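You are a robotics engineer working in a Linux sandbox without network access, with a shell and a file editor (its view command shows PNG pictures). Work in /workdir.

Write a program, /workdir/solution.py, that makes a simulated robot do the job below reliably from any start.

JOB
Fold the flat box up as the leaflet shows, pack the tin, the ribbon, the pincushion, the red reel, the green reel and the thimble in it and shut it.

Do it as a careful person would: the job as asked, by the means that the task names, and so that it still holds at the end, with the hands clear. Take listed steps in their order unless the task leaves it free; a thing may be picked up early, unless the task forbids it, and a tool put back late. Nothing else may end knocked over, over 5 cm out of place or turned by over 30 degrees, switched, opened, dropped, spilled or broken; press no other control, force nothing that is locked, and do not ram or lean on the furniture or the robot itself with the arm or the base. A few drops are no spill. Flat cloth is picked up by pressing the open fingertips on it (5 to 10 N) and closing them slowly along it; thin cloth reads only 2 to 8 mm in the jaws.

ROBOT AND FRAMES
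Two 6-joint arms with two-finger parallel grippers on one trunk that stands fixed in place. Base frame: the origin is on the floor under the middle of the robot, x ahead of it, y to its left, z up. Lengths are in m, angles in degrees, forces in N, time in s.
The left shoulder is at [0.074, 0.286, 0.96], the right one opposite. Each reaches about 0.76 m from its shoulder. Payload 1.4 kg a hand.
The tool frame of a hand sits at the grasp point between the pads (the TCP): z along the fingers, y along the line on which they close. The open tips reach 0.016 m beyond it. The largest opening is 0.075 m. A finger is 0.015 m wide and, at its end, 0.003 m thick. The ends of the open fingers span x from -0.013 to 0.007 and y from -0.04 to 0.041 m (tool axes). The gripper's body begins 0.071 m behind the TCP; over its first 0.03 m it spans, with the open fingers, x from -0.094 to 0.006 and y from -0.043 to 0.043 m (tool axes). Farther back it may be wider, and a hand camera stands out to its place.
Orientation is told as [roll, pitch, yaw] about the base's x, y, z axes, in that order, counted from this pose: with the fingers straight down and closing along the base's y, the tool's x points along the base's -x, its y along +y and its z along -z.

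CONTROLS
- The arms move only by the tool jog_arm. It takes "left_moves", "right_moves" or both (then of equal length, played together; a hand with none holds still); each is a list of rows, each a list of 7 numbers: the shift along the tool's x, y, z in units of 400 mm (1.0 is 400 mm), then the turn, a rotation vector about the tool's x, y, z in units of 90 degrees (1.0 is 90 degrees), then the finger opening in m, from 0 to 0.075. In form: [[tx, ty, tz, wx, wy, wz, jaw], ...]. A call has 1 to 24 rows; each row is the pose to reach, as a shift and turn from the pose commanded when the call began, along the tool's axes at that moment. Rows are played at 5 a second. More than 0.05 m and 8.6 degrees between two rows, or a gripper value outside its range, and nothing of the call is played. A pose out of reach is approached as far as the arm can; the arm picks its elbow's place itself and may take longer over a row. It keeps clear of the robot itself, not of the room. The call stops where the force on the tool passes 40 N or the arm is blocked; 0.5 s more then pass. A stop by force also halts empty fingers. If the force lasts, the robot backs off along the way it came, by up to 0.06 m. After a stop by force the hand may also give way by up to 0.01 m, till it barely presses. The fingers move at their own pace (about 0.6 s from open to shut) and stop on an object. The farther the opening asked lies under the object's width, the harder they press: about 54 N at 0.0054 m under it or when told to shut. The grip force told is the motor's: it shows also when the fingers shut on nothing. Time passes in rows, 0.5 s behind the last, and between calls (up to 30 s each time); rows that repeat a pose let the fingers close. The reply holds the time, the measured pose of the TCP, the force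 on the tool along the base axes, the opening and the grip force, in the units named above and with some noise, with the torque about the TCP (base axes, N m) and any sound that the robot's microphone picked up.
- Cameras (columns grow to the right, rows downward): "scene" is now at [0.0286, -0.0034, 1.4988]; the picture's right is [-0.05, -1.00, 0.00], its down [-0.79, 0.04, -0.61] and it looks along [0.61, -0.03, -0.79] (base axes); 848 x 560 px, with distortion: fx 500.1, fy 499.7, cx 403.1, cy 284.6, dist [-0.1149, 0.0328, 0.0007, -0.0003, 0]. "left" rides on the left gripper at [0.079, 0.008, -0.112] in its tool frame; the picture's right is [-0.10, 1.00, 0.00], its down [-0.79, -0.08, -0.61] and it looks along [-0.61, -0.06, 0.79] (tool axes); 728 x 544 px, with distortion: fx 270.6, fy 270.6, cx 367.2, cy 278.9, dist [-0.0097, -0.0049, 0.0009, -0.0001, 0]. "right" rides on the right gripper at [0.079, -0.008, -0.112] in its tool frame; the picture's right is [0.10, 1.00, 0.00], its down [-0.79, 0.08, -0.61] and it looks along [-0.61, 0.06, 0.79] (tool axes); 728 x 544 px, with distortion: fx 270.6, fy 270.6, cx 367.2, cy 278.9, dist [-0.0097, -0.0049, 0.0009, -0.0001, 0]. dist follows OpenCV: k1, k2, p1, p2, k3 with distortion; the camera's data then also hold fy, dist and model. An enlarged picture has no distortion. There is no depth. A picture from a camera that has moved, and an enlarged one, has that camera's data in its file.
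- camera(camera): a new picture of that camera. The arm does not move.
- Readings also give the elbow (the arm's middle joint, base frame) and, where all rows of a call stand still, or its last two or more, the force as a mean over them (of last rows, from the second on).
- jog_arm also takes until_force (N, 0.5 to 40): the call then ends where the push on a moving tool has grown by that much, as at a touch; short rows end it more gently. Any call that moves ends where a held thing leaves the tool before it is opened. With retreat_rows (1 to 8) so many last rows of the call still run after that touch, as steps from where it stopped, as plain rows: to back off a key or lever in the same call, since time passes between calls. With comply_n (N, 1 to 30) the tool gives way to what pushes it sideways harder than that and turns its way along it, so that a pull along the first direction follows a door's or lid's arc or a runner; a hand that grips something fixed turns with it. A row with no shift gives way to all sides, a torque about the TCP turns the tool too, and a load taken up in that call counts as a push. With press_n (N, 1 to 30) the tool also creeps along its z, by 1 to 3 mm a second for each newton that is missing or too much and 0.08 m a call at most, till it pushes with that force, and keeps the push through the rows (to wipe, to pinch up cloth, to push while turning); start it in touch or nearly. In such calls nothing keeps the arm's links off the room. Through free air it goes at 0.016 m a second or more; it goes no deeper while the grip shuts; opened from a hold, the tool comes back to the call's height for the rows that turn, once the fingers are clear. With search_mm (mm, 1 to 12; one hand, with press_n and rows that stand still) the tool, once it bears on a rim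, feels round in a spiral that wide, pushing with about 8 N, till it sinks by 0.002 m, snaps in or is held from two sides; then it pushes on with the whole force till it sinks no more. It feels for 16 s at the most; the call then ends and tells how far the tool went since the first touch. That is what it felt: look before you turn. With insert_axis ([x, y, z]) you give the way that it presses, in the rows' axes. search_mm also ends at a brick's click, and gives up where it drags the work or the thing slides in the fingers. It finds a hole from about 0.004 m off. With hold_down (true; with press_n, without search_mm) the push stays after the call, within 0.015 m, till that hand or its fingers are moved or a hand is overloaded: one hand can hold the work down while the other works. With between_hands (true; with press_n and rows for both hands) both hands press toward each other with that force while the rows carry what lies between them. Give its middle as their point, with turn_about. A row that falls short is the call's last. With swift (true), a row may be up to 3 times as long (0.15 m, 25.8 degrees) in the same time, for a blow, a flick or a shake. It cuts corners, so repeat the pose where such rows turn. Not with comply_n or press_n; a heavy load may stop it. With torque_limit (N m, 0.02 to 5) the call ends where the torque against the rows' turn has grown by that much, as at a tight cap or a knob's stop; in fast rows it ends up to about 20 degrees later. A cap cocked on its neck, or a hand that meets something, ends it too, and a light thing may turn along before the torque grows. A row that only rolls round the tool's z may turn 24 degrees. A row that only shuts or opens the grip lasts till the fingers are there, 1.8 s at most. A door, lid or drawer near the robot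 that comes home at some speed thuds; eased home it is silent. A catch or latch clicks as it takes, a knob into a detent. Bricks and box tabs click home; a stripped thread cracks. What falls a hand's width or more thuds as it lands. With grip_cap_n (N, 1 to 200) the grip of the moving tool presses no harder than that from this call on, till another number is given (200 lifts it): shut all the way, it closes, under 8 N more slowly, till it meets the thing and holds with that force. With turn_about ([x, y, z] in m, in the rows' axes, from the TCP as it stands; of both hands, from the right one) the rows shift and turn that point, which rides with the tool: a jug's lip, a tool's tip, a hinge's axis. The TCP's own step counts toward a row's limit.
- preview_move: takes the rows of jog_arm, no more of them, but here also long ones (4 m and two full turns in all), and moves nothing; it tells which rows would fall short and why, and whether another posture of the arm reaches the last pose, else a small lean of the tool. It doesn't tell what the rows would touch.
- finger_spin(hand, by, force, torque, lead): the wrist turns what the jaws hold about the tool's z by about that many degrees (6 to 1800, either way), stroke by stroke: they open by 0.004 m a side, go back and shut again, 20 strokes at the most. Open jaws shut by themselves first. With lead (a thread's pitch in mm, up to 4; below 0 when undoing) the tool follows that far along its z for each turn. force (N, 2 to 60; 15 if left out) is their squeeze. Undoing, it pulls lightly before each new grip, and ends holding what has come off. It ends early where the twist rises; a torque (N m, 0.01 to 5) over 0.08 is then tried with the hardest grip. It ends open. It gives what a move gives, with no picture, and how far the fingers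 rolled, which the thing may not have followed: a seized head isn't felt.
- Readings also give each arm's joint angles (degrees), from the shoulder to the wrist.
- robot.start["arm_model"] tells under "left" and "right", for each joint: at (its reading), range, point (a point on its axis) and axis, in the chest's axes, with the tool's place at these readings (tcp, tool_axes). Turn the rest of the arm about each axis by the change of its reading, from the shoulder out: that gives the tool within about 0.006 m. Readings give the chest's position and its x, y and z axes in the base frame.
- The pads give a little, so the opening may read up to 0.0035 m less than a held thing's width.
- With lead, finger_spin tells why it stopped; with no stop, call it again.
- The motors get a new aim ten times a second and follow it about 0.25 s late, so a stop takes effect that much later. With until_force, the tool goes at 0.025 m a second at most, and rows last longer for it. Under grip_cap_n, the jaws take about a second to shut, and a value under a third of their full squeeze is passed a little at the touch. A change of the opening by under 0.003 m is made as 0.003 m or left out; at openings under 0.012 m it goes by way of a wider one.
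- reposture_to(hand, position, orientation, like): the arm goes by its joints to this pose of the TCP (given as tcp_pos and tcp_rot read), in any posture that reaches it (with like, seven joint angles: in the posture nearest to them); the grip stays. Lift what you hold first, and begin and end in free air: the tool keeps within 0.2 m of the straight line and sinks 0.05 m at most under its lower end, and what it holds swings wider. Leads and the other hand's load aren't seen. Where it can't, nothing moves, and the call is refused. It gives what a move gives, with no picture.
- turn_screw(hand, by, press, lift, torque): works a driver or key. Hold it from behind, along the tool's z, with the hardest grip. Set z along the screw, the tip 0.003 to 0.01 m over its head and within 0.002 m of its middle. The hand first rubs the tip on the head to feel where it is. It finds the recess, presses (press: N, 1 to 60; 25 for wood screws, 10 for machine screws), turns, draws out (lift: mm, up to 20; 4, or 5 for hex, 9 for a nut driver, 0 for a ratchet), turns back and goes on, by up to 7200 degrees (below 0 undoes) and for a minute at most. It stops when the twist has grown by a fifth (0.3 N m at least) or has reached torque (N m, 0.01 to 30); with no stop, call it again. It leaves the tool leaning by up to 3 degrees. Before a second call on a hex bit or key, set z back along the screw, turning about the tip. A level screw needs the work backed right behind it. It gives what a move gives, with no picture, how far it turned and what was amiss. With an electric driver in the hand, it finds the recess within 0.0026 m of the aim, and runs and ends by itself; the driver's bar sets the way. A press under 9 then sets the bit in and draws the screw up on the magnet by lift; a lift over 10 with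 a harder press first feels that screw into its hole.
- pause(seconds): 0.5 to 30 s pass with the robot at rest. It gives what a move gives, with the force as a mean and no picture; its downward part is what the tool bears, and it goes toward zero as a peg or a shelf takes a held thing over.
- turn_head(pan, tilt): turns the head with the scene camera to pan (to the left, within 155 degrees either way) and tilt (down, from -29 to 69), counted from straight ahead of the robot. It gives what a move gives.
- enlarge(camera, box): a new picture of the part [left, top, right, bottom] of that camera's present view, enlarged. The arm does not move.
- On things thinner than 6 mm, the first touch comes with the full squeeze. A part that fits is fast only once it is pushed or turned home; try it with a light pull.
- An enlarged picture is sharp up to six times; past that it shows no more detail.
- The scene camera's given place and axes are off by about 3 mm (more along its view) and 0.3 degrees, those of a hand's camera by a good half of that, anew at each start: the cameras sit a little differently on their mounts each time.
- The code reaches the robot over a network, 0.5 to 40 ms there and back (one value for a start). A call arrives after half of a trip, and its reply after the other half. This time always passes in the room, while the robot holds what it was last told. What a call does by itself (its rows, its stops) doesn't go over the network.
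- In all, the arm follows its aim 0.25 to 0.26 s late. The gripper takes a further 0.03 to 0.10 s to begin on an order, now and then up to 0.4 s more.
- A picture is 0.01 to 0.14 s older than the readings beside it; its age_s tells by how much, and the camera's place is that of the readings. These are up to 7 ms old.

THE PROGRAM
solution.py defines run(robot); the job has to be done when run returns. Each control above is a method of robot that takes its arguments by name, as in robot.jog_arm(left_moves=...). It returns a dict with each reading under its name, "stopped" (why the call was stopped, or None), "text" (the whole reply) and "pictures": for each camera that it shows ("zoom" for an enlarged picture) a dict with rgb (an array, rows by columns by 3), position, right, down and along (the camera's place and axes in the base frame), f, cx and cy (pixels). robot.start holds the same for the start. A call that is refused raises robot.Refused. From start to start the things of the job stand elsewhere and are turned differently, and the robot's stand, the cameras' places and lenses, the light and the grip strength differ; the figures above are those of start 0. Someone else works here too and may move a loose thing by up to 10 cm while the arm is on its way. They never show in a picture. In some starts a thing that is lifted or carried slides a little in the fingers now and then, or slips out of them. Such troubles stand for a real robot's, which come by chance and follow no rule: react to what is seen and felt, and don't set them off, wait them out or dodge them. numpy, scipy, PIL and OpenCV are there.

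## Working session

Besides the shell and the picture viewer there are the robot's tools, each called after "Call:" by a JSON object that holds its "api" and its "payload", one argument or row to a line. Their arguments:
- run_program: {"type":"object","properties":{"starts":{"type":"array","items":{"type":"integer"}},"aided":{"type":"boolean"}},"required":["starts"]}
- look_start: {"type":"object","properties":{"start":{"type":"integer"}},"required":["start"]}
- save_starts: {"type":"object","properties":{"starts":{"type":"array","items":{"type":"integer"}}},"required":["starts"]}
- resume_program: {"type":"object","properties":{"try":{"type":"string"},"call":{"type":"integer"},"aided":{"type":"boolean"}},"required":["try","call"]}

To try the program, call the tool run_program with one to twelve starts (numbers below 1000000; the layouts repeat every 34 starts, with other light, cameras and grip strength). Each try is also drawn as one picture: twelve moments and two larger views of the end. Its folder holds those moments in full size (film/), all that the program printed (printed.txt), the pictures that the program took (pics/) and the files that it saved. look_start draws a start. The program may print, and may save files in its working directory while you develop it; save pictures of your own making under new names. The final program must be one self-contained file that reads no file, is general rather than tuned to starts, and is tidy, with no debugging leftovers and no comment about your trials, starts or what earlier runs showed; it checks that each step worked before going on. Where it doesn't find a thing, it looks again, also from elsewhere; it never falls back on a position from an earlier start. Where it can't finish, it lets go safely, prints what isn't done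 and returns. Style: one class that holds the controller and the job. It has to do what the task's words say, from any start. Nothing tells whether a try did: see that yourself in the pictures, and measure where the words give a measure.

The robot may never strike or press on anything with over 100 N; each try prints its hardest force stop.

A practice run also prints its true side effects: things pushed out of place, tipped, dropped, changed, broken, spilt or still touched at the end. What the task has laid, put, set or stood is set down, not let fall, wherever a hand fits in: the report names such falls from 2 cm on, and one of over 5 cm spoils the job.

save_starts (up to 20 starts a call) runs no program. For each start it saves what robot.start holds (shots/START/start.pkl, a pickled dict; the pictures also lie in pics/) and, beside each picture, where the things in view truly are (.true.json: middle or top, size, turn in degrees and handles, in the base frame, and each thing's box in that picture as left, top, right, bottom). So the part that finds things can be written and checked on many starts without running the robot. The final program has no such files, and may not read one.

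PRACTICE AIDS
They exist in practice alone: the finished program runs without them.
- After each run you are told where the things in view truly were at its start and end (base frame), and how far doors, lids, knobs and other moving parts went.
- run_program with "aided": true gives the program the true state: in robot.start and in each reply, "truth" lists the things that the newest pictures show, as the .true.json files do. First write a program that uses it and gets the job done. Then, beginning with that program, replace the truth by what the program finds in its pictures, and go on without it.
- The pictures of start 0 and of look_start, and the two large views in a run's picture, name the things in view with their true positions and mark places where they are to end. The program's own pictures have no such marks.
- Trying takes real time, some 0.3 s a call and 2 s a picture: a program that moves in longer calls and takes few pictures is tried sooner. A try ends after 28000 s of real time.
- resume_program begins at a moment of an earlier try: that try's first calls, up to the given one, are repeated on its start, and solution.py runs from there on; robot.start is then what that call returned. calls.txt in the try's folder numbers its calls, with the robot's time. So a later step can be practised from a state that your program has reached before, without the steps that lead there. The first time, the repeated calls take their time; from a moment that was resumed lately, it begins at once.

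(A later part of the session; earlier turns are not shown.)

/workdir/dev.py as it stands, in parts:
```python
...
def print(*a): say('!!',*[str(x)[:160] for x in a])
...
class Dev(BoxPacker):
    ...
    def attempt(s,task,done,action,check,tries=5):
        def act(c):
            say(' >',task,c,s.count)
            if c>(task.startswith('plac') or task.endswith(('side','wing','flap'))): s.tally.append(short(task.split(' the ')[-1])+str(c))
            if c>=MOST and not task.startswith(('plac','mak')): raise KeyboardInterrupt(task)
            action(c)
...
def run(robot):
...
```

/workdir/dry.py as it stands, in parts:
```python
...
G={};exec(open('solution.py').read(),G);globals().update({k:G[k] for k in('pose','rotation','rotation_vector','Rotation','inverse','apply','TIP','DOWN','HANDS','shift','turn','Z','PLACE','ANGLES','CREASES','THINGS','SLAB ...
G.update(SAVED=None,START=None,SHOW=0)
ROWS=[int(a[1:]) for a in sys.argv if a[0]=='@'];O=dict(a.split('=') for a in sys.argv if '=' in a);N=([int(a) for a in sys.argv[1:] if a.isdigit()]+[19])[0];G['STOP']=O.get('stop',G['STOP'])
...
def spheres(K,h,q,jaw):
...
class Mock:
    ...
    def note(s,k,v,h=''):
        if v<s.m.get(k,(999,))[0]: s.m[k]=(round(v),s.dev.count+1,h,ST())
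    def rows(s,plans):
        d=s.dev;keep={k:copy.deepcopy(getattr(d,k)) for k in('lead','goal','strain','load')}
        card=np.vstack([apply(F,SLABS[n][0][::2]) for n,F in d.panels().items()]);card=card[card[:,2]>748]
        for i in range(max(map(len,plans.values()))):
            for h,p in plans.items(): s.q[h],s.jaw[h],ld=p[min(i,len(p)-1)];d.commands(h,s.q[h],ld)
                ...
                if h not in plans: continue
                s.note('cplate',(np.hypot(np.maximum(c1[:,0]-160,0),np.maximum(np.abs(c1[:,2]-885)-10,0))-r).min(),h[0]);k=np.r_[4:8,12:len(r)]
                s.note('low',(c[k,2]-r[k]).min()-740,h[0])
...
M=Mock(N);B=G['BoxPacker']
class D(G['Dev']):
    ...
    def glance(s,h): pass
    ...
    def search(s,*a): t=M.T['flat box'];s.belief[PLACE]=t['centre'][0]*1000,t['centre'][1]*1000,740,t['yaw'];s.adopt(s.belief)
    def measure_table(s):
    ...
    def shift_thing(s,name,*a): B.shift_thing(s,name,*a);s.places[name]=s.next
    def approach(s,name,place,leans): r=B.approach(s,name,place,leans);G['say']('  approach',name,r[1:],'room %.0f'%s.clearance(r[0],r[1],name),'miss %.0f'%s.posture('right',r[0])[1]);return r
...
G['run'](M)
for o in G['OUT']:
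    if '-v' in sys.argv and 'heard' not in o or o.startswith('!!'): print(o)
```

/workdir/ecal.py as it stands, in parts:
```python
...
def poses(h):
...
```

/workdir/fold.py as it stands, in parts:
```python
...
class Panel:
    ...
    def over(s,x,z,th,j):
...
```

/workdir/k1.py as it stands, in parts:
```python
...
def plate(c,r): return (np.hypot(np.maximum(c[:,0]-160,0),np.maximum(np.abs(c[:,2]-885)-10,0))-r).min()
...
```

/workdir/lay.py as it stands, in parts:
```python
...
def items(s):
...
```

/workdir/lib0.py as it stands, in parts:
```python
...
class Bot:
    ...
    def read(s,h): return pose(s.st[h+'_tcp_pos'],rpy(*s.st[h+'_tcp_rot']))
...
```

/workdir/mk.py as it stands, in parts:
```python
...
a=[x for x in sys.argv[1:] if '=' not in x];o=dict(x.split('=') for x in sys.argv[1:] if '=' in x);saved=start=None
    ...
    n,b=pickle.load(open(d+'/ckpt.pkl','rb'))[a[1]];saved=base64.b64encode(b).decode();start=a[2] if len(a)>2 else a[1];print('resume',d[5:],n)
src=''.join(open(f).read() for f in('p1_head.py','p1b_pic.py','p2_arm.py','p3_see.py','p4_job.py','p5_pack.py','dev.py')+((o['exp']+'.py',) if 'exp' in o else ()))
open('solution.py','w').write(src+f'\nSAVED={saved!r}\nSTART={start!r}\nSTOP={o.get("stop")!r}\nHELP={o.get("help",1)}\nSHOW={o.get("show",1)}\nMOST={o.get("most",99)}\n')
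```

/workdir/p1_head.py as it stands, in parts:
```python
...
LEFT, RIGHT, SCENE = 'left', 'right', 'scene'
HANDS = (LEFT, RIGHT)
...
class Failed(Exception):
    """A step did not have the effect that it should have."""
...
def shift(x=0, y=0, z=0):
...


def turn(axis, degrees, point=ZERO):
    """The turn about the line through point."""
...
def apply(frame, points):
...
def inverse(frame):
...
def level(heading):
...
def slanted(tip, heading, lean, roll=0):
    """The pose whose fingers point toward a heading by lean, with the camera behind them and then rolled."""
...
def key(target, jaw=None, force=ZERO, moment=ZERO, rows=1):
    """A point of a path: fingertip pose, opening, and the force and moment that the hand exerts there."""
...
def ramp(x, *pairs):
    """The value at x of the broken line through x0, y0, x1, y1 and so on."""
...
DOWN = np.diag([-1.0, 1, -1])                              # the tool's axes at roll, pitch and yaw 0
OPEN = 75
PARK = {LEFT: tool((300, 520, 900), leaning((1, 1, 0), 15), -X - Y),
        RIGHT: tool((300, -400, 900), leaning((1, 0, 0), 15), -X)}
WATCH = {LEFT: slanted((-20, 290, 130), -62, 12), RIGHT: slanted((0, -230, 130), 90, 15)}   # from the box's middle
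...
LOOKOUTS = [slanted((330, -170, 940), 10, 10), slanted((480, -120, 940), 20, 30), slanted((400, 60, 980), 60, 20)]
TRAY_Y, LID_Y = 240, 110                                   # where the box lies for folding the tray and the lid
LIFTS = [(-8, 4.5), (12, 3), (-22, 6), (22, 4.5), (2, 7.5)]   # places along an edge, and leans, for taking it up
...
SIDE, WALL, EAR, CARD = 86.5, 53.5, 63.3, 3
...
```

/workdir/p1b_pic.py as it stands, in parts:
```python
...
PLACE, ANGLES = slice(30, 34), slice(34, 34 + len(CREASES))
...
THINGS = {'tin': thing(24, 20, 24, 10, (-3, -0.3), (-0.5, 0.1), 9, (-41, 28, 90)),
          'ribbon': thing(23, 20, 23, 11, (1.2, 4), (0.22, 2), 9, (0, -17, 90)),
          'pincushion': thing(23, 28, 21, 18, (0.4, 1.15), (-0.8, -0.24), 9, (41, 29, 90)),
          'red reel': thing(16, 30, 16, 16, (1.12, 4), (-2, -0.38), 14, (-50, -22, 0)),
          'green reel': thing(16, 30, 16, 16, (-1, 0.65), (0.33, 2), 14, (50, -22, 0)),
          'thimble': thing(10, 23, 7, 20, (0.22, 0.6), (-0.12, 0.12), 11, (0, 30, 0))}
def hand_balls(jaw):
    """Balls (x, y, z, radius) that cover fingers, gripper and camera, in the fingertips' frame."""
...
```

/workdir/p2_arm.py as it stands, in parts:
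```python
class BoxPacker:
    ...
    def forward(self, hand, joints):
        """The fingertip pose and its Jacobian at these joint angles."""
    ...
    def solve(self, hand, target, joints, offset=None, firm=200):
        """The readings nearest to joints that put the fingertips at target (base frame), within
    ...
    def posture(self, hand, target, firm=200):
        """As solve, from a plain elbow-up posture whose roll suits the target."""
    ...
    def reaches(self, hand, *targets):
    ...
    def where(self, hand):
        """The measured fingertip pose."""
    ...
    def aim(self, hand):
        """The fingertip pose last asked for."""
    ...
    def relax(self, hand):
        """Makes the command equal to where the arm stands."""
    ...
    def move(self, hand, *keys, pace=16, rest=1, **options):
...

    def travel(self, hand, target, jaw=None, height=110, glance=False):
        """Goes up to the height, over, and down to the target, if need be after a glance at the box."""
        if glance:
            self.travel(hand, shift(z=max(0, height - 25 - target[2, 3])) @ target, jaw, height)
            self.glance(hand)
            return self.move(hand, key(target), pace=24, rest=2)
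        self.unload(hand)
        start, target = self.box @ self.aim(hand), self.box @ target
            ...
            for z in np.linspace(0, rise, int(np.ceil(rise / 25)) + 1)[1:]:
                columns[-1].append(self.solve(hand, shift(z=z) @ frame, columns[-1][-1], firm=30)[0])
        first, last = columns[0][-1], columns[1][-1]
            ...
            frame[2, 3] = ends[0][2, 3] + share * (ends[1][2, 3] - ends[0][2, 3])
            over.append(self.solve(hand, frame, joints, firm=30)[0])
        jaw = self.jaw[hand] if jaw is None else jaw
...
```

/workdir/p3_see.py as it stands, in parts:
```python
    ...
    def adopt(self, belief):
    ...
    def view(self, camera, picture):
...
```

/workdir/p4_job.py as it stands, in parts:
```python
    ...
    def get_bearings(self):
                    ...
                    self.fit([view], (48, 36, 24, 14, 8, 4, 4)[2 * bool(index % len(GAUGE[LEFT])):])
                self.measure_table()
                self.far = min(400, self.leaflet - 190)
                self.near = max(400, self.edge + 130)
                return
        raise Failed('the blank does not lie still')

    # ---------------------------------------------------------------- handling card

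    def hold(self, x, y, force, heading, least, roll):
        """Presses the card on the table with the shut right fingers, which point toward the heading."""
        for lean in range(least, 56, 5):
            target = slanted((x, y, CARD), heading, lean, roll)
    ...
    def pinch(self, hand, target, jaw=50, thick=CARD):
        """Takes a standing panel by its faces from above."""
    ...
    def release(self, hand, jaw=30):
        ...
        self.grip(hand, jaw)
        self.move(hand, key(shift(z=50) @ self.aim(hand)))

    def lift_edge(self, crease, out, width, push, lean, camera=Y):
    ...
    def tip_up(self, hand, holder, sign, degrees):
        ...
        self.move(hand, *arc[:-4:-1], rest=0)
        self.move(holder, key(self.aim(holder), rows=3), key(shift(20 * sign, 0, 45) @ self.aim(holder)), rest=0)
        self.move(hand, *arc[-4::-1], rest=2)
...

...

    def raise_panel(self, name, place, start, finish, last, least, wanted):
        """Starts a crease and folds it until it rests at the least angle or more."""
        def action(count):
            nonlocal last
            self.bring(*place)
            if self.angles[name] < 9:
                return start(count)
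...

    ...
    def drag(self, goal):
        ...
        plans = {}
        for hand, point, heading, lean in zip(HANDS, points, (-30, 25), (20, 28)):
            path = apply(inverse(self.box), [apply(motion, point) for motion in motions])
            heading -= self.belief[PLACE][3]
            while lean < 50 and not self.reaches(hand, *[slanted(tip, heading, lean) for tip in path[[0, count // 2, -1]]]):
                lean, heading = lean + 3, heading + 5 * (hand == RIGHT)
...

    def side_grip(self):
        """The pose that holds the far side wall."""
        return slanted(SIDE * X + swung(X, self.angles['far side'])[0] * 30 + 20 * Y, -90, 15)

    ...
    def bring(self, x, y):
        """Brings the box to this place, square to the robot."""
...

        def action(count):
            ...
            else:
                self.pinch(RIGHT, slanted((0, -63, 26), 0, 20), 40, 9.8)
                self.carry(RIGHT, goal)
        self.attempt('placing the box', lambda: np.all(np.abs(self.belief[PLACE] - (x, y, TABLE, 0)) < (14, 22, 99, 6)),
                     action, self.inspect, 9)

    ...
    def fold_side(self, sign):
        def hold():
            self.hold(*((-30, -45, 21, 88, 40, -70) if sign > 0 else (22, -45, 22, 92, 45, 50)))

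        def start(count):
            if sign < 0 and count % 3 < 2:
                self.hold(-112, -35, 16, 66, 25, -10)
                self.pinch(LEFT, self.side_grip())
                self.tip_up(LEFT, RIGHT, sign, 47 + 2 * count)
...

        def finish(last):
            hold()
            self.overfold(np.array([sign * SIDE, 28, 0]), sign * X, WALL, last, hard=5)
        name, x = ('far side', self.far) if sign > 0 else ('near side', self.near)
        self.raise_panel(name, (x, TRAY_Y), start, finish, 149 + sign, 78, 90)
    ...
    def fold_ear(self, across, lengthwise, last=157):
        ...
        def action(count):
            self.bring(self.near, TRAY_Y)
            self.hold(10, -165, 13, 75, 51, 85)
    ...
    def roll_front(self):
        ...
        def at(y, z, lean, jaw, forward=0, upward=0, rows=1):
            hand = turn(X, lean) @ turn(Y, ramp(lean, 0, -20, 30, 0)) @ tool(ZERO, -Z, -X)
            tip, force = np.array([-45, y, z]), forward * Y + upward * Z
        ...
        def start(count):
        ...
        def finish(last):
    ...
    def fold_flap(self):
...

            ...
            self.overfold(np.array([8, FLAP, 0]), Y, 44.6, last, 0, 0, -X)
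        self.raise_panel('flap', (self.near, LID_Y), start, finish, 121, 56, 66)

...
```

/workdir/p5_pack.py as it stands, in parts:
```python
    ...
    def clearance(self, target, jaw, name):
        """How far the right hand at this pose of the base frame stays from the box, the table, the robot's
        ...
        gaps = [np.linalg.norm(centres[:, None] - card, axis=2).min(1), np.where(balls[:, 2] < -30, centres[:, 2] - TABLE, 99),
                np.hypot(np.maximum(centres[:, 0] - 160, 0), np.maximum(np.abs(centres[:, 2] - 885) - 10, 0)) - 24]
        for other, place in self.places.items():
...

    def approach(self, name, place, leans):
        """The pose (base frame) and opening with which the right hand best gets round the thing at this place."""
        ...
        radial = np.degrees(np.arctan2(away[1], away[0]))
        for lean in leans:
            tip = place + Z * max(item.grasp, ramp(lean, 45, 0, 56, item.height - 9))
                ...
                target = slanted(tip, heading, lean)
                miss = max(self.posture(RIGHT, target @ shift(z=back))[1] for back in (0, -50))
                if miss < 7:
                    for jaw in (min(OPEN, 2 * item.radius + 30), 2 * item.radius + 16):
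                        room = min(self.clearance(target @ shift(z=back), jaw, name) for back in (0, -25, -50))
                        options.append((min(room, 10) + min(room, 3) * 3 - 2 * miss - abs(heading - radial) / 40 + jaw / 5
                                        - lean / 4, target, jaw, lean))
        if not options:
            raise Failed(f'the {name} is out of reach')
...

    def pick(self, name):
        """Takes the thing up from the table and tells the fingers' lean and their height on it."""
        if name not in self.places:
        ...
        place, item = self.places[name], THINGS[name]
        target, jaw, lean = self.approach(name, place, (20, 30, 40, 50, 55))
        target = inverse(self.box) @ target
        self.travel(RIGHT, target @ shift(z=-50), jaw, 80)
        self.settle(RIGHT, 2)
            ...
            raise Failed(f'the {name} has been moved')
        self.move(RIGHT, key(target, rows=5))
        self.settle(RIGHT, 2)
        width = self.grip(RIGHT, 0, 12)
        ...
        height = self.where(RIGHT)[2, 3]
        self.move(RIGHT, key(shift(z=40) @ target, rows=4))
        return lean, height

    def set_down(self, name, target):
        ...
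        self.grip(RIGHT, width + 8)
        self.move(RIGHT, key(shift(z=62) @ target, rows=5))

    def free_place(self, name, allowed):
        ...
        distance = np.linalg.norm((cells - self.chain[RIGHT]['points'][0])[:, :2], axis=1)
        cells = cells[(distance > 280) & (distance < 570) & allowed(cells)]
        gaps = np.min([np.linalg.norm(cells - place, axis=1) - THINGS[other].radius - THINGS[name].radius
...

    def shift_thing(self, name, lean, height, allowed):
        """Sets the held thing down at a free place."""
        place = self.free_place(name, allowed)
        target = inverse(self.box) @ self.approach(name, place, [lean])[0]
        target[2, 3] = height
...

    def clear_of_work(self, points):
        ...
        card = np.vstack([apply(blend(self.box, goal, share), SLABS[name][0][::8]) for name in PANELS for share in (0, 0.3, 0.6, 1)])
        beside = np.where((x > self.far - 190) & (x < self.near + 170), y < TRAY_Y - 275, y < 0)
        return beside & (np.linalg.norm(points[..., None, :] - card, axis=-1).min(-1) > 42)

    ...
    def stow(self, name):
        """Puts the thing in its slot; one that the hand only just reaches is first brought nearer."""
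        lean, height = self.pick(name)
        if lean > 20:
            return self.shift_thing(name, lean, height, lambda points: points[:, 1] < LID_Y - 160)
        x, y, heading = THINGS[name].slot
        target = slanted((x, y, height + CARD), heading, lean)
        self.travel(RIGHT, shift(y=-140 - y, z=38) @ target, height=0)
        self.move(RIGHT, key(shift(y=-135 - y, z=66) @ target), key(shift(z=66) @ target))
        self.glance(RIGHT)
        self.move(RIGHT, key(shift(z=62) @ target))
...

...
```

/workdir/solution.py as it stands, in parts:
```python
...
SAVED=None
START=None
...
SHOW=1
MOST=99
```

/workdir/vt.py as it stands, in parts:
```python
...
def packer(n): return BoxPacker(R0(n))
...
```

```bash
cd /workdir && python3 - <<'E'
s=open('dry.py').read()
s=s.replace("for o in G['OUT']:\n","for o in dict.fromkeys(G['OUT']):\n").replace("G.update(SAVED=None,START=None,SHOW=0)","G.update(SAVED=None,START=None,SHOW=0,MOST=2)")
open('dry.py','w').write(s)
s=open('dev.py').read()
s=s.replace("if c>=MOST and not task.startswith(('plac','mak')): raise","if c>=MOST+4*task.startswith(('plac','mak')): raise")
open('dev.py','w').write(s)
s=open('p4_job.py').read()
s=s.replace("self.pinch(RIGHT, slanted((0, -63, 26), 0, 20), 40, 9.8)","self.pinch(RIGHT, slanted((-20, -63, 28), 0, 38), 40, 9.8)")
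open('p4_job.py','w').write(s)
E
python3 mk.py && python3 dry.py 19 @392 @390 | cut -c1-250
```

```text
  bear   
  room   
  place  cplate 43 low 57 
  far    cmd 42 hands 51 low 40 leaf 50 
  near   cplate 43 low 39 card 19 !! cmd -14@149:tip_up<start hands -36@143:tip_up<start
  ears   hands 24 low 27 card 57 
1 [(176, (0, 32)), (174, (0, 32))] [array([ 60.,  94.,  12.,  82., 107.,  59.])]
2 [(176, (0, 32)), (174, (0, 32))] [array([ 60.,  94.,  12.,  82., 107.,  59.])]
3 [(176, (0, 32)), (174, (0, 32))] [array([ 60.,  94.,  12.,  82., 107.,  59.])]
1 [(176, (0, 32)), (176, (0, 32))] [array([ 60.,  93.,  14.,  81., 107.,  59.])]
2 [(177, (0, 32)), (198, (0, 32))] [array([ 60.,  93.,  14.,  80., 107.,  59.])]
3 [(177, (0, 32)), (218, (0, 32))] [array([ 60.,  93.,  14.,  80., 107.,  59.])]
4 [(178, (0, 32)), (232, (0, 32))] [array([ 60.,  94.,  14.,  80., 107.,  59.])]
5 [(179, (0, 32)), (247, (0, 32))] [array([ 60.,  94.,  14.,  80., 107.,  59.])]
6 [(179, (0, 32)), (247, (0, 32))] [array([ 60.,  94.,  14.,  80., 107.,  59.])]
7 [(179, (0, 32)), (247, (0, 32))] [array([ 60.,  94.,  14.,  80., 107.,  59.])]
8 [(179, (0, 32)), (247, (0, 32))] [array([ 60.,  94.,  14.,  80., 107.,  59.])]
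  front  cmd 54 hands 48 !! cplate 1@392r:latch_front<fold_front low -13@392r:latch_front<fold_front card -11@398r:release<latch_front
  fw     cmd 30 hands 33 low 26 card 20 !! cplate 27@456r:inspect<raise_panel
  nw     cmd 42 hands 35 cplate 49 low 42 card 12 
  flap   cmd 31 hands 34 cplate 43 low 26 card 18 
  back   low 47 card 32 
pack FAILED packing the pincushion pin1 pin2 | 1 troubles, 774 calls 22 s
!! packing the pincushion: the right hand cannot reach [441. 139. 818.]
```

```bash
cd /workdir && python3 - <<'E'
s=open('p1_head.py').read()
s=s.replace("TRAY_Y, LID_Y = 240, 110 ","TRAY_Y, LID_Y = 215, 110 ")
open('p1_head.py','w').write(s)
s=open('p4_job.py').read()
s=s.replace("self.far = min(400, self.leaflet - 190)","self.far = min(395, self.leaflet - 190)").replace("self.near = max(400, self.edge + 130)","self.near = max(395, self.edge + 125)")
open('p4_job.py','w').write(s)
s=open('p5_pack.py').read()
s=s.replace("y < TRAY_Y - 275","y < TRAY_Y - 255").replace("(20, 30, 40, 50, 55)","(22, 30, 40, 50, 55)").replace("- lean / 4, target","- abs(lean - 30) / 4, target")
s=s.replace('''        if lean > 20:
            return self.shift_thing(name, lean, height, lambda points: points[:, 1] < LID_Y - 160)
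        x, y, heading = THINGS[name].slot
        target = slanted((x, y, height + CARD), heading, lean)
''','''        x, y, heading = THINGS[name].slot
        target = slanted((x, y, height + CARD), heading, lean)
        if lean > 30 or not self.reaches(RIGHT, target, shift(z=66) @ target):
            return self.shift_thing(name, lean, height, lambda points: points[:, 1] < LID_Y - 160)
''')
open('p5_pack.py','w').write(s)
E
python3 mk.py && cat > tmp/s1.py <<'E'
import sys;sys.argv=['x'];src=open('dry.py').read().split("G['run'](M)")[0];exec(src)
import itertools
d=D(M);[d.relax(h) for h in HANDS];sl=G['slanted'];Y=G['Y'];X=G['X'];R=[]
def sp(h,T,jaw,load=np.zeros(6)):
    q,m=d.posture(h,T);q1=q+d.forward(h,q)[1].T@load/G['STIFFNESS'];a,r=spheres(M.K,h,q,jaw);return a,spheres(M.K,h,q1,jaw)[0],r,m
pl=lambda c,r:(np.hypot(np.maximum(c[:,0]-160,0),np.maximum(np.abs(c[:,2]-885)-10,0))-r).min()
B0=shift(395,215,740)
Ls={}
for gy,gl in itertools.product((20,40),(15,30,42)):
    Ls[gy,gl]=[sp('left',B0@turn(Y,-a,-86.5*X)@sl((86.5,gy,30),-90,gl),0) for a in(0,25,47)];print(gy,gl,[round(l[3]) for l in Ls[gy,gl]],round(min(pl(l[1],l[2]) for l in Ls[gy,gl])))
for y,hd,ln,ro in itertools.product((-45,),(45,66,90,110),(25,35,45),(-60,-30,0,30,60)):
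    b,b1,r,m=sp('right',B0@sl((-112,y,5),hd,ln,ro),0,np.r_[0,0,-16,0,0,0])
    if m>1: continue
    for k,L in Ls.items():
        if max(l[3] for l in L)>3: continue
        g=lambda a,b:(np.linalg.norm(a[:,None]-b,axis=2)-r[:,None]-r).min()
        v=(min(g(l[0],b) for l in L),min(g(l[1],b1) for l in L),pl(b1,r),(b[12:,2]-r[12:]).min()-740);R.append((round(min(v[0],v[1]-4,v[2]-10,v[3]*2)),k,(y,hd,ln,ro),np.round(v)))
for x in sorted(R,key=lambda x:-x[0])[:12]: print(x)
E
python3 tmp/s1.py
```

```text
20 15 [0, 0, 0] 126
20 30 [0, 0, 0] 127
20 42 [0, 0, 0] 128
40 15 [0, 0, 0] 126
40 30 [0, 0, 0] 127
40 42 [0, 0, 0] 128
(69, (20, 42), (-45, 90, 45, 60), array([ 77., 120.,  79.,  42.]))
(69, (40, 30), (-45, 90, 45, 60), array([ 76., 119.,  79.,  42.]))
(69, (40, 42), (-45, 90, 45, 60), array([ 97., 137.,  79.,  42.]))
(69, (40, 42), (-45, 110, 45, 60), array([ 69., 109., 109.,  42.]))
(59, (40, 42), (-45, 90, 35, 60), array([ 63., 105.,  69.,  56.]))
(57, (20, 30), (-45, 90, 45, 60), array([ 57., 102.,  79.,  42.]))
(55, (40, 42), (-45, 110, 35, -60), array([ 62., 117.,  65.,  44.]))
(53, (20, 42), (-45, 110, 45, -60), array([ 73., 130.,  63.,  35.]))
(53, (40, 30), (-45, 110, 45, -60), array([ 72., 128.,  63.,  35.]))
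(53, (40, 42), (-45, 110, 45, -60), array([ 93., 147.,  63.,  35.]))
(52, (20, 30), (-45, 110, 45, -60), array([ 52., 112.,  63.,  35.]))
(50, (20, 42), (-45, 90, 45, 30), array([ 63., 105.,  72.,  25.]))
```

```bash
cd /workdir && python3 - <<'E'
s=open('p4_job.py').read()
s=s.replace("self.hold(-112, -35, 16, 66, 25, -10)","self.hold(-113, -35, 16, 92, 45, 58)").replace("* 30 + 20 * Y, -90, 15)","* 30 + 20 * Y, -80, 28)".replace("-80","-90"))
open('p4_job.py','w').write(s)
E
python3 mk.py && (python3 dry.py 19 -v | grep -v '^ >' | cut -c1-220 > tmp/o1 & python3 dry.py 0 edge=325 leaflet=760 -q | cut -c1-220 > tmp/o2; wait; cat tmp/o1 tmp/o2); python3 dry.py 4 edge=135 leaflet=533 -q | cut -c1-220
```

```text
  bear   
  room   
  place  low 57 
  far    cmd 42 hands 51 low 40 leaf 55 
  near   cmd 36 hands 36 low 38 card 19 !! cplate 9@159r:inspect<raise_panel
  ears   hands 26 low 27 card 57 item 57 
  front  cmd 52 hands 48 cplate 39 low 37 card 32 item 49 
  fw     cmd 30 hands 33 low 26 card 20 !! cplate 22@454r:inspect<raise_panel
  nw     cmd 42 hands 35 cplate 45 low 42 card 12 
  flap   cmd 30 hands 34 cplate 40 low 26 card 18 
  back   low 47 card 32 
  pack   low 11 leaf 19 card 16 !! cplate 18@771r:stow<pack
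  shut   cmd 58 hands 53 low 49 !! card -33@887l:together<both
end done gr1 | 0 troubles, 904 calls 29 s
   restate r(-131,-329,268.5) e(0,-0,0) w74.9 f(0,-0,-0)
  edge 200 leaflet 620 far 395 near 395 [0. 0. 0. 0. 0. 0. 0. 0. 0. 0. 0. 0.] None
  press [[378.0, 316.0], [378.0, -64.0]]
  at [395. 215. 740.   0.]
  at [395. 110. 740.   0.]
  approach tin (75, 30) room 35 miss 0
  approach ribbon (75, 30) room 35 miss 0
  approach pincushion (75, 30) room 35 miss 0
  approach red reel (62, 30) room 40 miss 0
  approach green reel (62, 50) room 11 miss 0
  move green reel [695. -74. 740.] [ 595. -105.  740.]
  approach green reel (62, 30) room 40 miss 0
  approach thimble (50, 30) room 37 miss 0
front FAILED folding the front wall fw1 fw2 | 2 troubles, 449 calls 8 s
!! folding the front wall: the right hand cannot reach [405. 163. 766.]
  room   !! cplate -11@48r:set_down<shift_thing
  near   !! cplate 9@201r:inspect<raise_panel
  ears   !! leaf 6@368l:pinch<fold_ear
  fw     !! cplate -18@496r:inspect<raise_panel
  nw     !! cplate -6@539r:pinch<bring
pack FAILED packing the thimble rib1 thi1 thi2 | 0 troubles, 954 calls 31 s
```

```bash
cd /workdir && python3 - <<'E'
s=open('p1b_pic.py').read()
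s+='''

def off_mount(frame, gap=34):
    """The fingertip pose (base frame), moved forward as far as the hand needs to pass the arms' mounting plate."""
    balls = hand_balls(OPEN)
    x, _, z = apply(frame, balls[:, :3]).T
    room = (balls[:, 3] + gap) ** 2 - np.maximum(np.abs(z - MOUNT[1]) - 10, 0) ** 2
    return shift(x=max(0, np.where(room > 0, MOUNT[0] + np.sqrt(np.abs(room)) - x, 0).max())) @ frame
'''
open('p1b_pic.py','w').write(s)
s=open('p1_head.py').read()
s=s.replace("OPEN = 75\n","OPEN = 75\nMOUNT = 160, 885                                           # x and z of the front edge of the plate under the arms\n")
open('p1_head.py','w').write(s)
s=open('p2_arm.py').read()
s=s.replace("self.solve(hand, shift(z=z) @ frame, columns","self.solve(hand, off_mount(shift(z=z) @ frame), columns").replace("over.append(self.solve(hand, frame, joints","over.append(self.solve(hand, off_mount(frame), joints")
s=s.replace('''            self.travel(hand, shift(z=max(0, height - 25 - target[2, 3])) @ target, jaw, height)
            self.glance(hand)
            return self.move(hand, key(target), pace=24, rest=2)
''','''            above = [inverse(self.box) @ off_mount(self.box @ shift(z=z) @ target)
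                     for z in np.linspace(max(0, height - 25 - target[2, 3]), 0, 4)]
            self.travel(hand, above[0], jaw, height)
            self.glance(hand)
            return self.move(hand, *map(key, above[1:-1]), key(target), pace=26, rest=2)
''')
open('p2_arm.py','w').write(s)
s=open('p4_job.py').read()
s=s.replace('''                self.far = min(395, self.leaflet - 190)
                self.near = max(395, self.edge + 125)
''','''                self.middle = max(390, self.edge + 95)
                self.far, self.near = min(self.middle, self.leaflet - 185), max(self.middle, self.edge + 125)
''')
s=s.replace("self.bring(self.near,","self.bring(self.middle,").replace("'flap', (self.near,","'flap', (self.middle,").replace("ramp(lean, 0, -20, 30, 0)","ramp(lean, 0, -28, 30, 0)")
open('p4_job.py','w').write(s)
s=open('p5_pack.py').read()
s=s.replace("self.bring(self.near,","self.bring(self.middle,")
s=s.replace("centres[:, 0] - 160, 0), np.maximum(np.abs(centres[:, 2] - 885) - 10, 0)) - 24]","centres[:, 0] - MOUNT[0], 0), np.maximum(np.abs(centres[:, 2] - MOUNT[1]) - 10, 0)) - 26]")
s=s.replace('''                miss = max(self.posture(RIGHT, target @ shift(z=back))[1] for back in (0, -50))
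''','''                poses = [target, shift(z=50) @ target, target @ shift(z=-50), target @ shift(z=-25)]
                miss = max(self.posture(RIGHT, frame, 60)[1] for frame in poses[:2])
''').replace("self.clearance(target @ shift(z=back), jaw, name) for back in (0, -25, -50))","self.clearance(frame, jaw, name) for frame in poses)")
s=s.replace("key(shift(z=62) @ target, rows=5)","key(shift(z=50) @ target, rows=5)").replace("(distance > 280) & (distance < 570)","(cells[:, 0] > 290) & (distance < 590)")
s=s.replace("self.posture(RIGHT, frame, 60)","self.posture(RIGHT, frame)")
open('p5_pack.py','w').write(s)
E
python3 mk.py; python3 - <<'E'
exec(open('/workdir/vt.py').read())
o=[]
for n in range(20):
    K=packer(n);v=K.view(SCENE,K.state['pictures'][SCENE]);K.search(v,240,np.arange(-180,180,4));K.overview=v;K.measure_table();o.append('%d:%.0f/%.0f'%(n,K.edge,K.leaflet))
print(*o)
E
(python3 dry.py 19 -q | cut -c1-220 > tmp/o1 & python3 dry.py 0 edge=328 leaflet=760 -q | cut -c1-220 > tmp/o2; wait; cat tmp/o1 tmp/o2); python3 dry.py 4 edge=135 leaflet=533 -q | cut -c1-220
```

```text
0:333/535 1:243/620 2:243/575 3:243/560 4:198/407 5:198/610 6:248/527 7:203/530 8:193/442 9:208/425 10:203/540 11:238/590 12:198/550 13:288/645 14:198/407 15:243/522 16:238/610 17:203/535 18:243/445 19:243/500
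  near   !! cplate 7@159r:inspect<raise_panel
  front  !! cplate 23@402r:inspect<check
  fw     !! cplate 25@450r:release<tip_up
  pack   !! cplate 13@771r:stow<pack
  shut   !! card -33@887l:together<both
end done gr1 | 0 troubles, 904 calls 32 s
  nw     !! card 4@616r:inspect<raise_panel
pack FAILED packing the pincushion tin1 pin1 pin2 | 0 troubles, 868 calls 28 s
  near   !! cplate 7@199r:inspect<raise_panel
  ears   !! leaf 11@366l:pinch<fold_ear
  front  !! cplate 23@442r:inspect<check
  fw     !! cplate -4@456r:release<carry
pack FAILED packing the ribbon rib1 rib2 | 2 troubles, 766 calls 22 s
!! packing the ribbon: the right hand cannot reach [ 223. -204.  779.]
```

```bash
cd /workdir && python3 - <<'E'
s=open('dry.py').read()
s=s.replace("s.note('cplate',(np.hypot(np.maximum(c1[:,0]-160,0),np.maximum(np.abs(c1[:,2]-885)-10,0))-r).min(),h[0]);","g=np.hypot(np.maximum(c1[:,0]-160,0),np.maximum(np.abs(c1[:,2]-885)-10,0))-r;s.note('cplate',g.min(),h[0]+str(g.argmin())+str(c1[g.argmin()].round().astype(int)));")
open('dry.py','w').write(s)
E
python3 dry.py 19 -q | cut -c1-220;  python3 - <<'E'
import pickle
s=pickle.load(open('/workdir/shots/19/start.pkl','rb'));m=s['arm_model']['right'];print(m['point'],m['tcp'],m['range'])
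E
```

```text
  near   !! cplate 7@159r28[178  46 859]:inspect<raise_panel
  front  !! cplate 23@402r28[200 161 898]:inspect<check
  fw     !! cplate 25@450r28[195  50 850]:release<tip_up
  pack   !! cplate 13@771r28[191  88 877]:stow<pack
  shut   !! card -33@887l:together<both
end done gr1 | 0 troubles, 904 calls 31 s
[[0.06, -0.3, -0.0409], [0.0781, -0.2914, 0.0], [0.0781, -0.2914, 0.0], [0.105, -0.2786, 0.2623], [0.3301, -0.1715, 0.301], [0.366, -0.1545, 0.2271], [0.3302, -0.1709, 0.1917]] [0.2856, -0.1695, 0.0609] [[-148.0, 173.0], [-88.0, 118.0], [0.0, 0.0], [2.0, 175.0], [-88.0, 88.0], [2.0, 178.0], [-118.0, 118.0]]
```

```bash
cd /workdir && python3 - <<'E'
s=open('p2_arm.py').read()
s=s.replace('''            above = [inverse(self.box) @ off_mount(self.box @ shift(z=z) @ target)
                     for z in np.linspace(max(0, height - 25 - target[2, 3]), 0, 4)]
            self.travel(hand, above[0], jaw, height)
            self.glance(hand)
            return self.move(hand, *map(key, above[1:-1]), key(target), pace=26, rest=2)
''','''            above = [self.over(target, z) for z in np.linspace(max(0, height - 25 - target[2, 3]), 0, 4)]
            self.travel(hand, above[0], jaw, height)
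            self.glance(hand)
            return self.move(hand, *map(key, above[1:-1]), key(target), pace=26, rest=2)
''')
s=s.replace('''    def travel(self''','''    def over(self, target, z):
        """The pose that much higher, and clear of the mounting plate."""
        return inverse(self.box) @ off_mount(self.box @ shift(z=z) @ target)

    def rise(self, hand, z):
        self.move(hand, *[key(self.over(self.aim(hand), z * share)) for share in (0.3, 0.65, 1)])

    def travel(self''')
open('p2_arm.py','w').write(s)
s=open('p4_job.py').read()
s=s.replace("        self.move(hand, key(shift(z=50) @ self.aim(hand)))\n","        self.rise(hand, 45)\n")
s=s.replace("key(shift(20 * sign, 0, 45) @ self.aim(holder))","key(self.over(shift(x=20 * sign) @ self.aim(holder), 25))")
open('p4_job.py','w').write(s)
s=open('p5_pack.py').read()
s=s.replace("        self.move(RIGHT, key(shift(z=50) @ target, rows=5))\n","        self.rise(RIGHT, 50)\n").replace("        self.move(RIGHT, key(shift(z=40) @ target, rows=4))\n","        self.rise(RIGHT, 40)\n")
open('p5_pack.py','w').write(s)
s=open('dry.py').read()
s=s.replace("if v<s.m.get(k,(999,))[0]:","if round(v)<s.m.get(k,(999,))[0]:")
open('dry.py','w').write(s)
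E
python3 mk.py; (python3 dry.py 19 -q | cut -c1-220 > tmp/o1 & python3 dry.py 0 edge=333 leaflet=760 -q -v | grep -v '^ >' | cut -c1-220 > tmp/o2; wait; cat tmp/o1 tmp/o2)
```

```text
  near   !! cplate 26@149r28[185  46 839]:tip_up<start
  fw     !! cplate 28@450r28[195  51 845]:rise<release
  pack   !! cplate 13@771r28[191  88 877]:stow<pack
  shut   !! card -33@887l:together<both
end done gr1 | 0 troubles, 904 calls 33 s
  nw     !! card 3@585r:hold<finish
pack FAILED packing the pincushion tin1 pin1 pin2 | 0 troubles, 868 calls 29 s
   restate r(-200,-667,236.7) e(-0,0,-0) w75.0 f(0,-0,0)
  edge 333 leaflet 760 far 428 near 458 [0. 0. 0. 0. 0. 0. 0. 0. 0. 0. 0. 0.] None
  press [[504.0, 346.0], [521.0, -54.0]]
  at [428. 215. 740.   0.]
  at [458. 215. 740.   0.]
  at [428. 110. 740.   0.]
  at [458. 110. 740.   0.]
  approach tin (75, 40) room 26 miss 0
  move tin [ 680. -237.  740.] [ 610. -100.  740.]
  approach tin (75, 40) room 15 miss 0
  approach tin (75, 30) room 23 miss 0
  approach ribbon (75, 30) room 13 miss 0
  approach pincushion (75, 30) room 35 miss 0
  move pincushion [ 463. -255.  740.] [ 465. -255.  740.]
  move pincushion [ 465. -255.  740.] [ 465. -255.  740.]
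FAILED packing the pincushion
```

```bash
cd /workdir && python3 - <<'E'
s=open('p1_head.py').read()
s=s.replace("TRAY_Y, LID_Y = 215, 110                                   # where the box lies for folding the tray and the lid\n","")
open('p1_head.py','w').write(s)
s=open('p1b_pic.py').read()
s=s.replace("(-50, -22, 0)","(-52, -22, 90)").replace("(50, -22, 0)","(52, -22, 90)")
open('p1b_pic.py','w').write(s)
s=open('p4_job.py').read()
s=s.replace('''                self.measure_table()
                self.middle = max(390, self.edge + 95)
                self.far, self.near = min(self.middle, self.leaflet - 185), max(self.middle, self.edge + 125)
                return
        raise Failed('the blank does not lie still')
''','''                self.measure_table()
                return self.choose_places()
        raise Failed('the blank does not lie still')

    def choose_places(self):
        """Where the box is to lie: its x for work on its far and near sides and for the rest, and its y for
        work on the tray and on the lid."""
        self.middle = max(390, self.edge + 95)
        self.far, self.near = min(self.middle, self.leaflet - 185), max(self.middle, self.edge + 122)
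        self.tray_y, self.lid_y = np.array([215, 100]) - (self.middle - 390) * np.array([0.6, 1])
''')
s=s.replace("TRAY_Y","self.tray_y").replace("LID_Y","self.lid_y").replace("(14, 22, 99, 6)","(14, 17, 99, 6)")
open('p4_job.py','w').write(s)
s=open('p5_pack.py').read()
s=s.replace("y < TRAY_Y - 255, y < 0)","y < self.lid_y - 140, y < 0)").replace("TRAY_Y","self.tray_y").replace("LID_Y - 160","self.lid_y - 150").replace("LID_Y","self.lid_y")
open('p5_pack.py','w').write(s)
E
python3 mk.py; cat > tmp/all.sh <<'E'
for p in "0 333 760" "1 243 660" "2 243 660" "3 243 660" "4 135 533" "5 198 620" "6 248 660" "7 203 620" "8 193 600" "9 208 620" "10 203 610" "11 238 650" "12 203 635" "13 288 700" "14 198 620" "15 243 660" "16 238 660" "17 203 620" "18 243 660" "19 243 660"; do echo $p; done | xargs -P2 -L1 sh -c 'python3 dry.py $0 edge=$1 leaflet=$2 -q -v > tmp/dry$0.txt 2>&1'
for n in $(seq 0 19); do grep -E '!!|FAILED|Error|room -|room [0-2] |miss [3-9]' tmp/dry$n.txt | grep -vE 'shut   !! card -[0-9]+@[0-9]+l[:a-z_<]*$|!! cplate 2[5-9]@[^ ]* [^ ]* *[^ ]* *[^ ]*$' | cut -c1-170 | sed "s/^/$n /"; done
E
time bash tmp/all.sh
```

```text
0 pack FAILED packing the green reel tin1 gr1 gr2 | 2 troubles, 884 calls 32 s
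0 !! packing the green reel: the green reel is out of reach
0 FAILED packing the green reel
1   ears   !! item 1@206rred:hold<fold_ear
2   pack   !! low -7@727r:pick<stow
2  > making room 0 35
2   approach ribbon (75, 55) room -7 miss 0
3   ears   !! item 3@250rpin:hold<fold_ear
3  > making room 0 35
4   ears   !! leaf 11@290l:pinch<fold_ear
4   fw     !! cplate -2@478r28[172  40 865]:tip_up<start
4 pack FAILED packing the ribbon rib1 rib2 | 2 troubles, 766 calls 22 s
4  > making room 0 35
4   approach ribbon (62, 55) room -10 miss 1
4 !! packing the ribbon: the right hand cannot reach [ 223. -204.  779.]
4 FAILED packing the ribbon
5   ears   !! item 1@250rred:hold<fold_ear
5  > making room 0 35
5  > making room 1 57
7   place  !! cplate 23@84l28[180 307 839]:drag<bring
7  > making room 0 35
7  > making room 1 57
11   ears   !! item 3@228rred:hold<fold_ear
11  > making room 0 35
12   ears   !! item 0@228rpin:hold<fold_ear
12   front  !! item 0@384rpin:roll_front<fold_front
12  > making room 0 35
13  > making room 0 35
15   pack   !! low 6@727r:pick<stow leaf -13@727r:pick<stow
15  > making room 0 35
16   room   !! low 6@128r:pick<make_room leaf -6@130r:grip<pick
16   ears   !! item -2@338rgre:hold<fold_ear
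16   front  !! item 1@494rgre:roll_front<fold_front
16  > making room 0 35
16  > making room 1 57
16  > making room 2 79
17   room   !! leaf 4@64r:grip<pick
17  > making room 0 35
17  > making room 1 57
real	6m4.484s
user	11m21.191s
sys	0m12.604s
```

```bash
cd /workdir && python3 - <<'E'
s=open('p4_job.py').read()
s=s.replace("np.array([215, 100])","np.array([226, 100])")
s=s.replace("for hand, point, heading, lean in zip(HANDS, points, (-30, 25), (20, 28)):","for hand, point, heading in zip(HANDS, points, (-35, 30)):").replace("            heading -= self.belief[PLACE][3]\n","            heading, lean = heading - self.belief[PLACE][3], 28\n")
s=s.replace("def raise_panel(self, name, place, start","def raise_panel(self, name, start").replace("            self.bring(*place)\n","")
s=s.replace('''        def start(count):
            if sign < 0 and''','''        def start(count):
            self.bring(x, self.tray_y)
            if sign < 0 and''').replace('''        def finish(last):
            hold()
''','''        def finish(last):
            self.bring(x, self.tray_y)
            hold()
''').replace("self.raise_panel(name, (x, self.tray_y), start","self.raise_panel(name, start")
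s=s.replace('''        def start(count):
            spot =''','''        def start(count):
            self.bring(max(x, self.middle), self.lid_y)
            spot =''').replace('''        def finish(last):
            self.hold(*((-40''','''        def finish(last):
            self.bring(x, self.lid_y)
            self.hold(*((-40''').replace("self.raise_panel(name, (x, self.lid_y), start","self.raise_panel(name, start")
s=s.replace('''        def start(count):
            self.hold(-33, 155, 23, 70, 46, -30)
''','''        def hold():
            self.bring(self.middle, self.lid_y)
            self.hold(-33, 155, 23, 70, 46, -30)

        def start(count):
            hold()
''').replace('''        def finish(last):
            self.hold(-33, 155, 23, 70, 46, -30)
''','''        def finish(last):
            hold()
''').replace("'flap', (self.middle, self.lid_y), start","'flap', start")
open('p4_job.py','w').write(s)
s=open('p5_pack.py').read()
s=s.replace("y < self.lid_y - 140, y < 0)","y < self.lid_y - 146, y < 0)")
a=s.index("        for lean in leans:");b=s.index("        if not options:")
s=s[:a]+'''        for lean, short in leans:
            tip = place + Z * max(item.grasp, ramp(lean, 45, 0, 55, item.height - 9))
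            for heading in radial + np.arange(-120, 121, 10):
                target = slanted(tip - short * level(heading), heading, lean)
                poses = [target, shift(z=50) @ target, target @ shift(z=-50), target @ shift(z=-25)]
                if all(self.posture(RIGHT, frame)[1] < 3 for frame in poses[:2]):
                    for jaw in (min(OPEN, 2 * item.radius + 30), 2 * item.radius + 16):
                        room = min(self.clearance(frame, jaw, name) for frame in poses)
                        cost = short + abs(heading - radial) / 40 + abs(lean - 30) / 4 - jaw / 5
                        options.append((min(room, 10) + min(room, 3) * 3 - cost, target, jaw, lean))
'''+s[b:]
s=s.replace("self.approach(name, place, (22, 30, 40, 50, 55))","self.approach(name, place, SLANTS)").replace("self.approach(name, place, [lean])","self.approach(name, place, [(lean, 0)])")
open('p5_pack.py','w').write(s)
s=open('p1_head.py').read()
s=s.replace("LIFTS =","SLANTS = [(22, 0), (30, 0), (40, 0), (50, 0), (50, 7), (50, 14), (55, 7), (55, 15)]   # leans, and falling short by how much\nLIFTS =")
open('p1_head.py','w').write(s)
E
python3 mk.py; cat > tmp/s2.py <<'E'
import sys;sys.argv=['x','4'];src=open('dry.py').read().split("G['run'](M)")[0];exec(src)
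d=D(M);[d.relax(h) for h in HANDS];sl=G['slanted'];d.belief[PLACE]=390,100,740,0;d.adopt(d.belief)
for lean in(10,22,30,40):
    o=[]
    for hd in range(60,181,15):
        T=sl((207,-166,749),hd,lean);P=[T,shift(z=50)@T,T@shift(z=-50)];o.append('%d:%.0f/%.0f'%(hd,max(d.posture('right',f)[1] for f in P),min(d.clearance(f,62,'') for f in P)))
    print(lean,*o)
for p,n in(((737,-75,740),'ribbon'),((787,-256,740),'green reel'),((695,-11,740),'ribbon'),((680,-237,740),'tin')):
    import time;t=time.time();r=d.approach(n,np.array(p,float),G['SLANTS']);print(r[0][:3,3].round(),G['OUT'][-1],round(time.time()-t,1))
E
python3 tmp/s2.py
```

```text
10 60:0/-34 75:0/-33 90:0/-36 105:0/-40 120:0/-40 135:0/-40 150:0/-40 165:8/-40 180:25/-40
22 60:0/-44 75:0/-37 90:0/-36 105:0/-40 120:0/-40 135:0/-40 150:6/-40 165:23/-40 180:39/-33
30 60:3/-42 75:0/-40 90:0/-36 105:0/-40 120:0/-40 135:1/-40 150:17/-37 165:32/-30 180:47/-19
40 60:19/-45 75:9/-40 90:0/-36 105:0/-36 120:0/-34 135:16/-30 150:30/-22 165:43/-13 180:57/-2
[724. -79. 749.]   approach ribbon (75, 50) room 6 miss 0 1.7
[ 780. -256.  761.]   approach green reel (62, 55) room 4 miss 2 1.6
[695. -11. 749.]   approach ribbon (75, 50) room 6 miss 0 1.9
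[ 680. -237.  749.]   approach tin (75, 30) room 35 miss 0 2.4
```

```bash
cd /workdir && python3 - <<'E'
s=open('p1_head.py').read()
a=s.index("SLANTS =");b=s.index("LIFTS =")
s=s[:a]+'''# Ways to take a thing: the fingers' lean forward and sideways, and how far they stay short of its middle.
SLANTS = [(22, 0, 0), (30, 0, 0), (40, 0, 0), (50, 0, 0), (50, 0, 7), (50, 0, 14), (55, 0, 7), (55, 0, 15), (5, 13, 0)]
'''+s[b:]
open('p1_head.py','w').write(s)
s=open('p5_pack.py').read()
s=s.replace("for lean, short in leans:","for lean, side, short in slants:").replace("def approach(self, name, place, leans)","def approach(self, name, place, slants)")
s=s.replace("heading, lean)\n                poses = [target, shift(z=50) @ target, target @ shift(z=-50), target @ shift(z=-25)]",
 "heading, lean) @ turn(X, side)\n                poses = [target, off_mount(shift(z=50) @ target), *[off_mount(target @ shift(z=z)) for z in (-50, -25)]]")
s=s.replace("cost = short + abs","cost = short + side + abs").replace("target, jaw, lean))","target, jaw, (lean, side, 0)))")
s=s.replace("target, jaw, lean = self.approach(name, place, SLANTS)","target, jaw, slant = self.approach(name, place, SLANTS)").replace("return lean, height","return slant, height")
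s=s.replace("self.travel(RIGHT, target @ shift(z=-50), jaw, 80)","self.travel(RIGHT, self.over(target @ shift(z=-50), 0), jaw, 80)")
s=s.replace("        self.move(RIGHT, key(target, rows=5))\n","        self.move(RIGHT, key(self.over(target @ shift(z=-25), 0), rows=2), key(target, rows=3))\n")
s=s.replace("def shift_thing(self, name, lean,","def shift_thing(self, name, slant,").replace("[(lean, 0)])","[slant])").replace("lean, height = self.pick(name)","slant, height = self.pick(name)").replace("height + CARD), heading, lean)","height + CARD), heading, slant[0])")
s=s.replace("if lean > 30 or not","if slant not in SLANTS[:2] or not").replace("self.shift_thing(name, lean,","self.shift_thing(name, slant,").replace("the fingers' lean and","the fingers' slant and")
s=s.replace("(cells[:, 0] > 290)","(cells[:, 0] > 300)")
open('p5_pack.py','w').write(s)
s=open('tmp/s2.py').read()
a=s.index("for lean in");b=s.index("for p,n in")
s=s[:a]+s[b:].replace("((737,-75,740),'ribbon'),((787,-256,740),'green reel'),((695,-11,740),'ribbon'),((680,-237,740),'tin')","((207,-166,740),'ribbon'),((248,-98,740),'green reel'),((230,-260,740),'tin')").replace("r[0][:3,3].round()","r[0][:3,3].round(),r[0][:3,2].round(2)")
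open('tmp/s2.py','w').write(s)
E
python3 mk.py; python3 tmp/s2.py; (python3 dry.py 4 edge=135 leaflet=533 -q | cut -c1-220 > tmp/o1 & python3 dry.py 0 edge=333 leaflet=760 -q | cut -c1-220 > tmp/o2; wait; cat tmp/o1 tmp/o2)
```

```text
[ 207. -166.  749.] [-0.2 -0.1 -1. ]   approach ribbon (75, (5, 13, 0)) room 6 miss 0 2.3
[248. -98. 754.] [ 0.1  0.5 -0.9]   approach green reel (62, (30, 0, 0)) room 18 miss 0 2.9
[ 230. -260.  749.] [ 0.1 -0.4 -0.9]   approach tin (75, (22, 0, 0)) room 5 miss 0 2.1
  near   !! cplate 26@211r28[185  57 839]:tip_up<start
  ears   !! leaf 11@312l:pinch<fold_ear
  fw     !! cplate 18@542r34[213  65 903]:hold<finish leaf -5@506l:tip_up<start
  pack   !! cplate 26@799r2[ 198 -173  866]:pick<stow
  shut   !! card -33@985l:together<both
end done rib1 | 0 troubles, 1002 calls 34 s
  pack   !! low 4@881r:pick<stow
  shut   !! card -33@979l:together<both
end done tin1 gr1 | 0 troubles, 996 calls 33 s
```

```bash
cd /workdir
python3 mk.py most=4 stop=front
```

```text
(no output)
```

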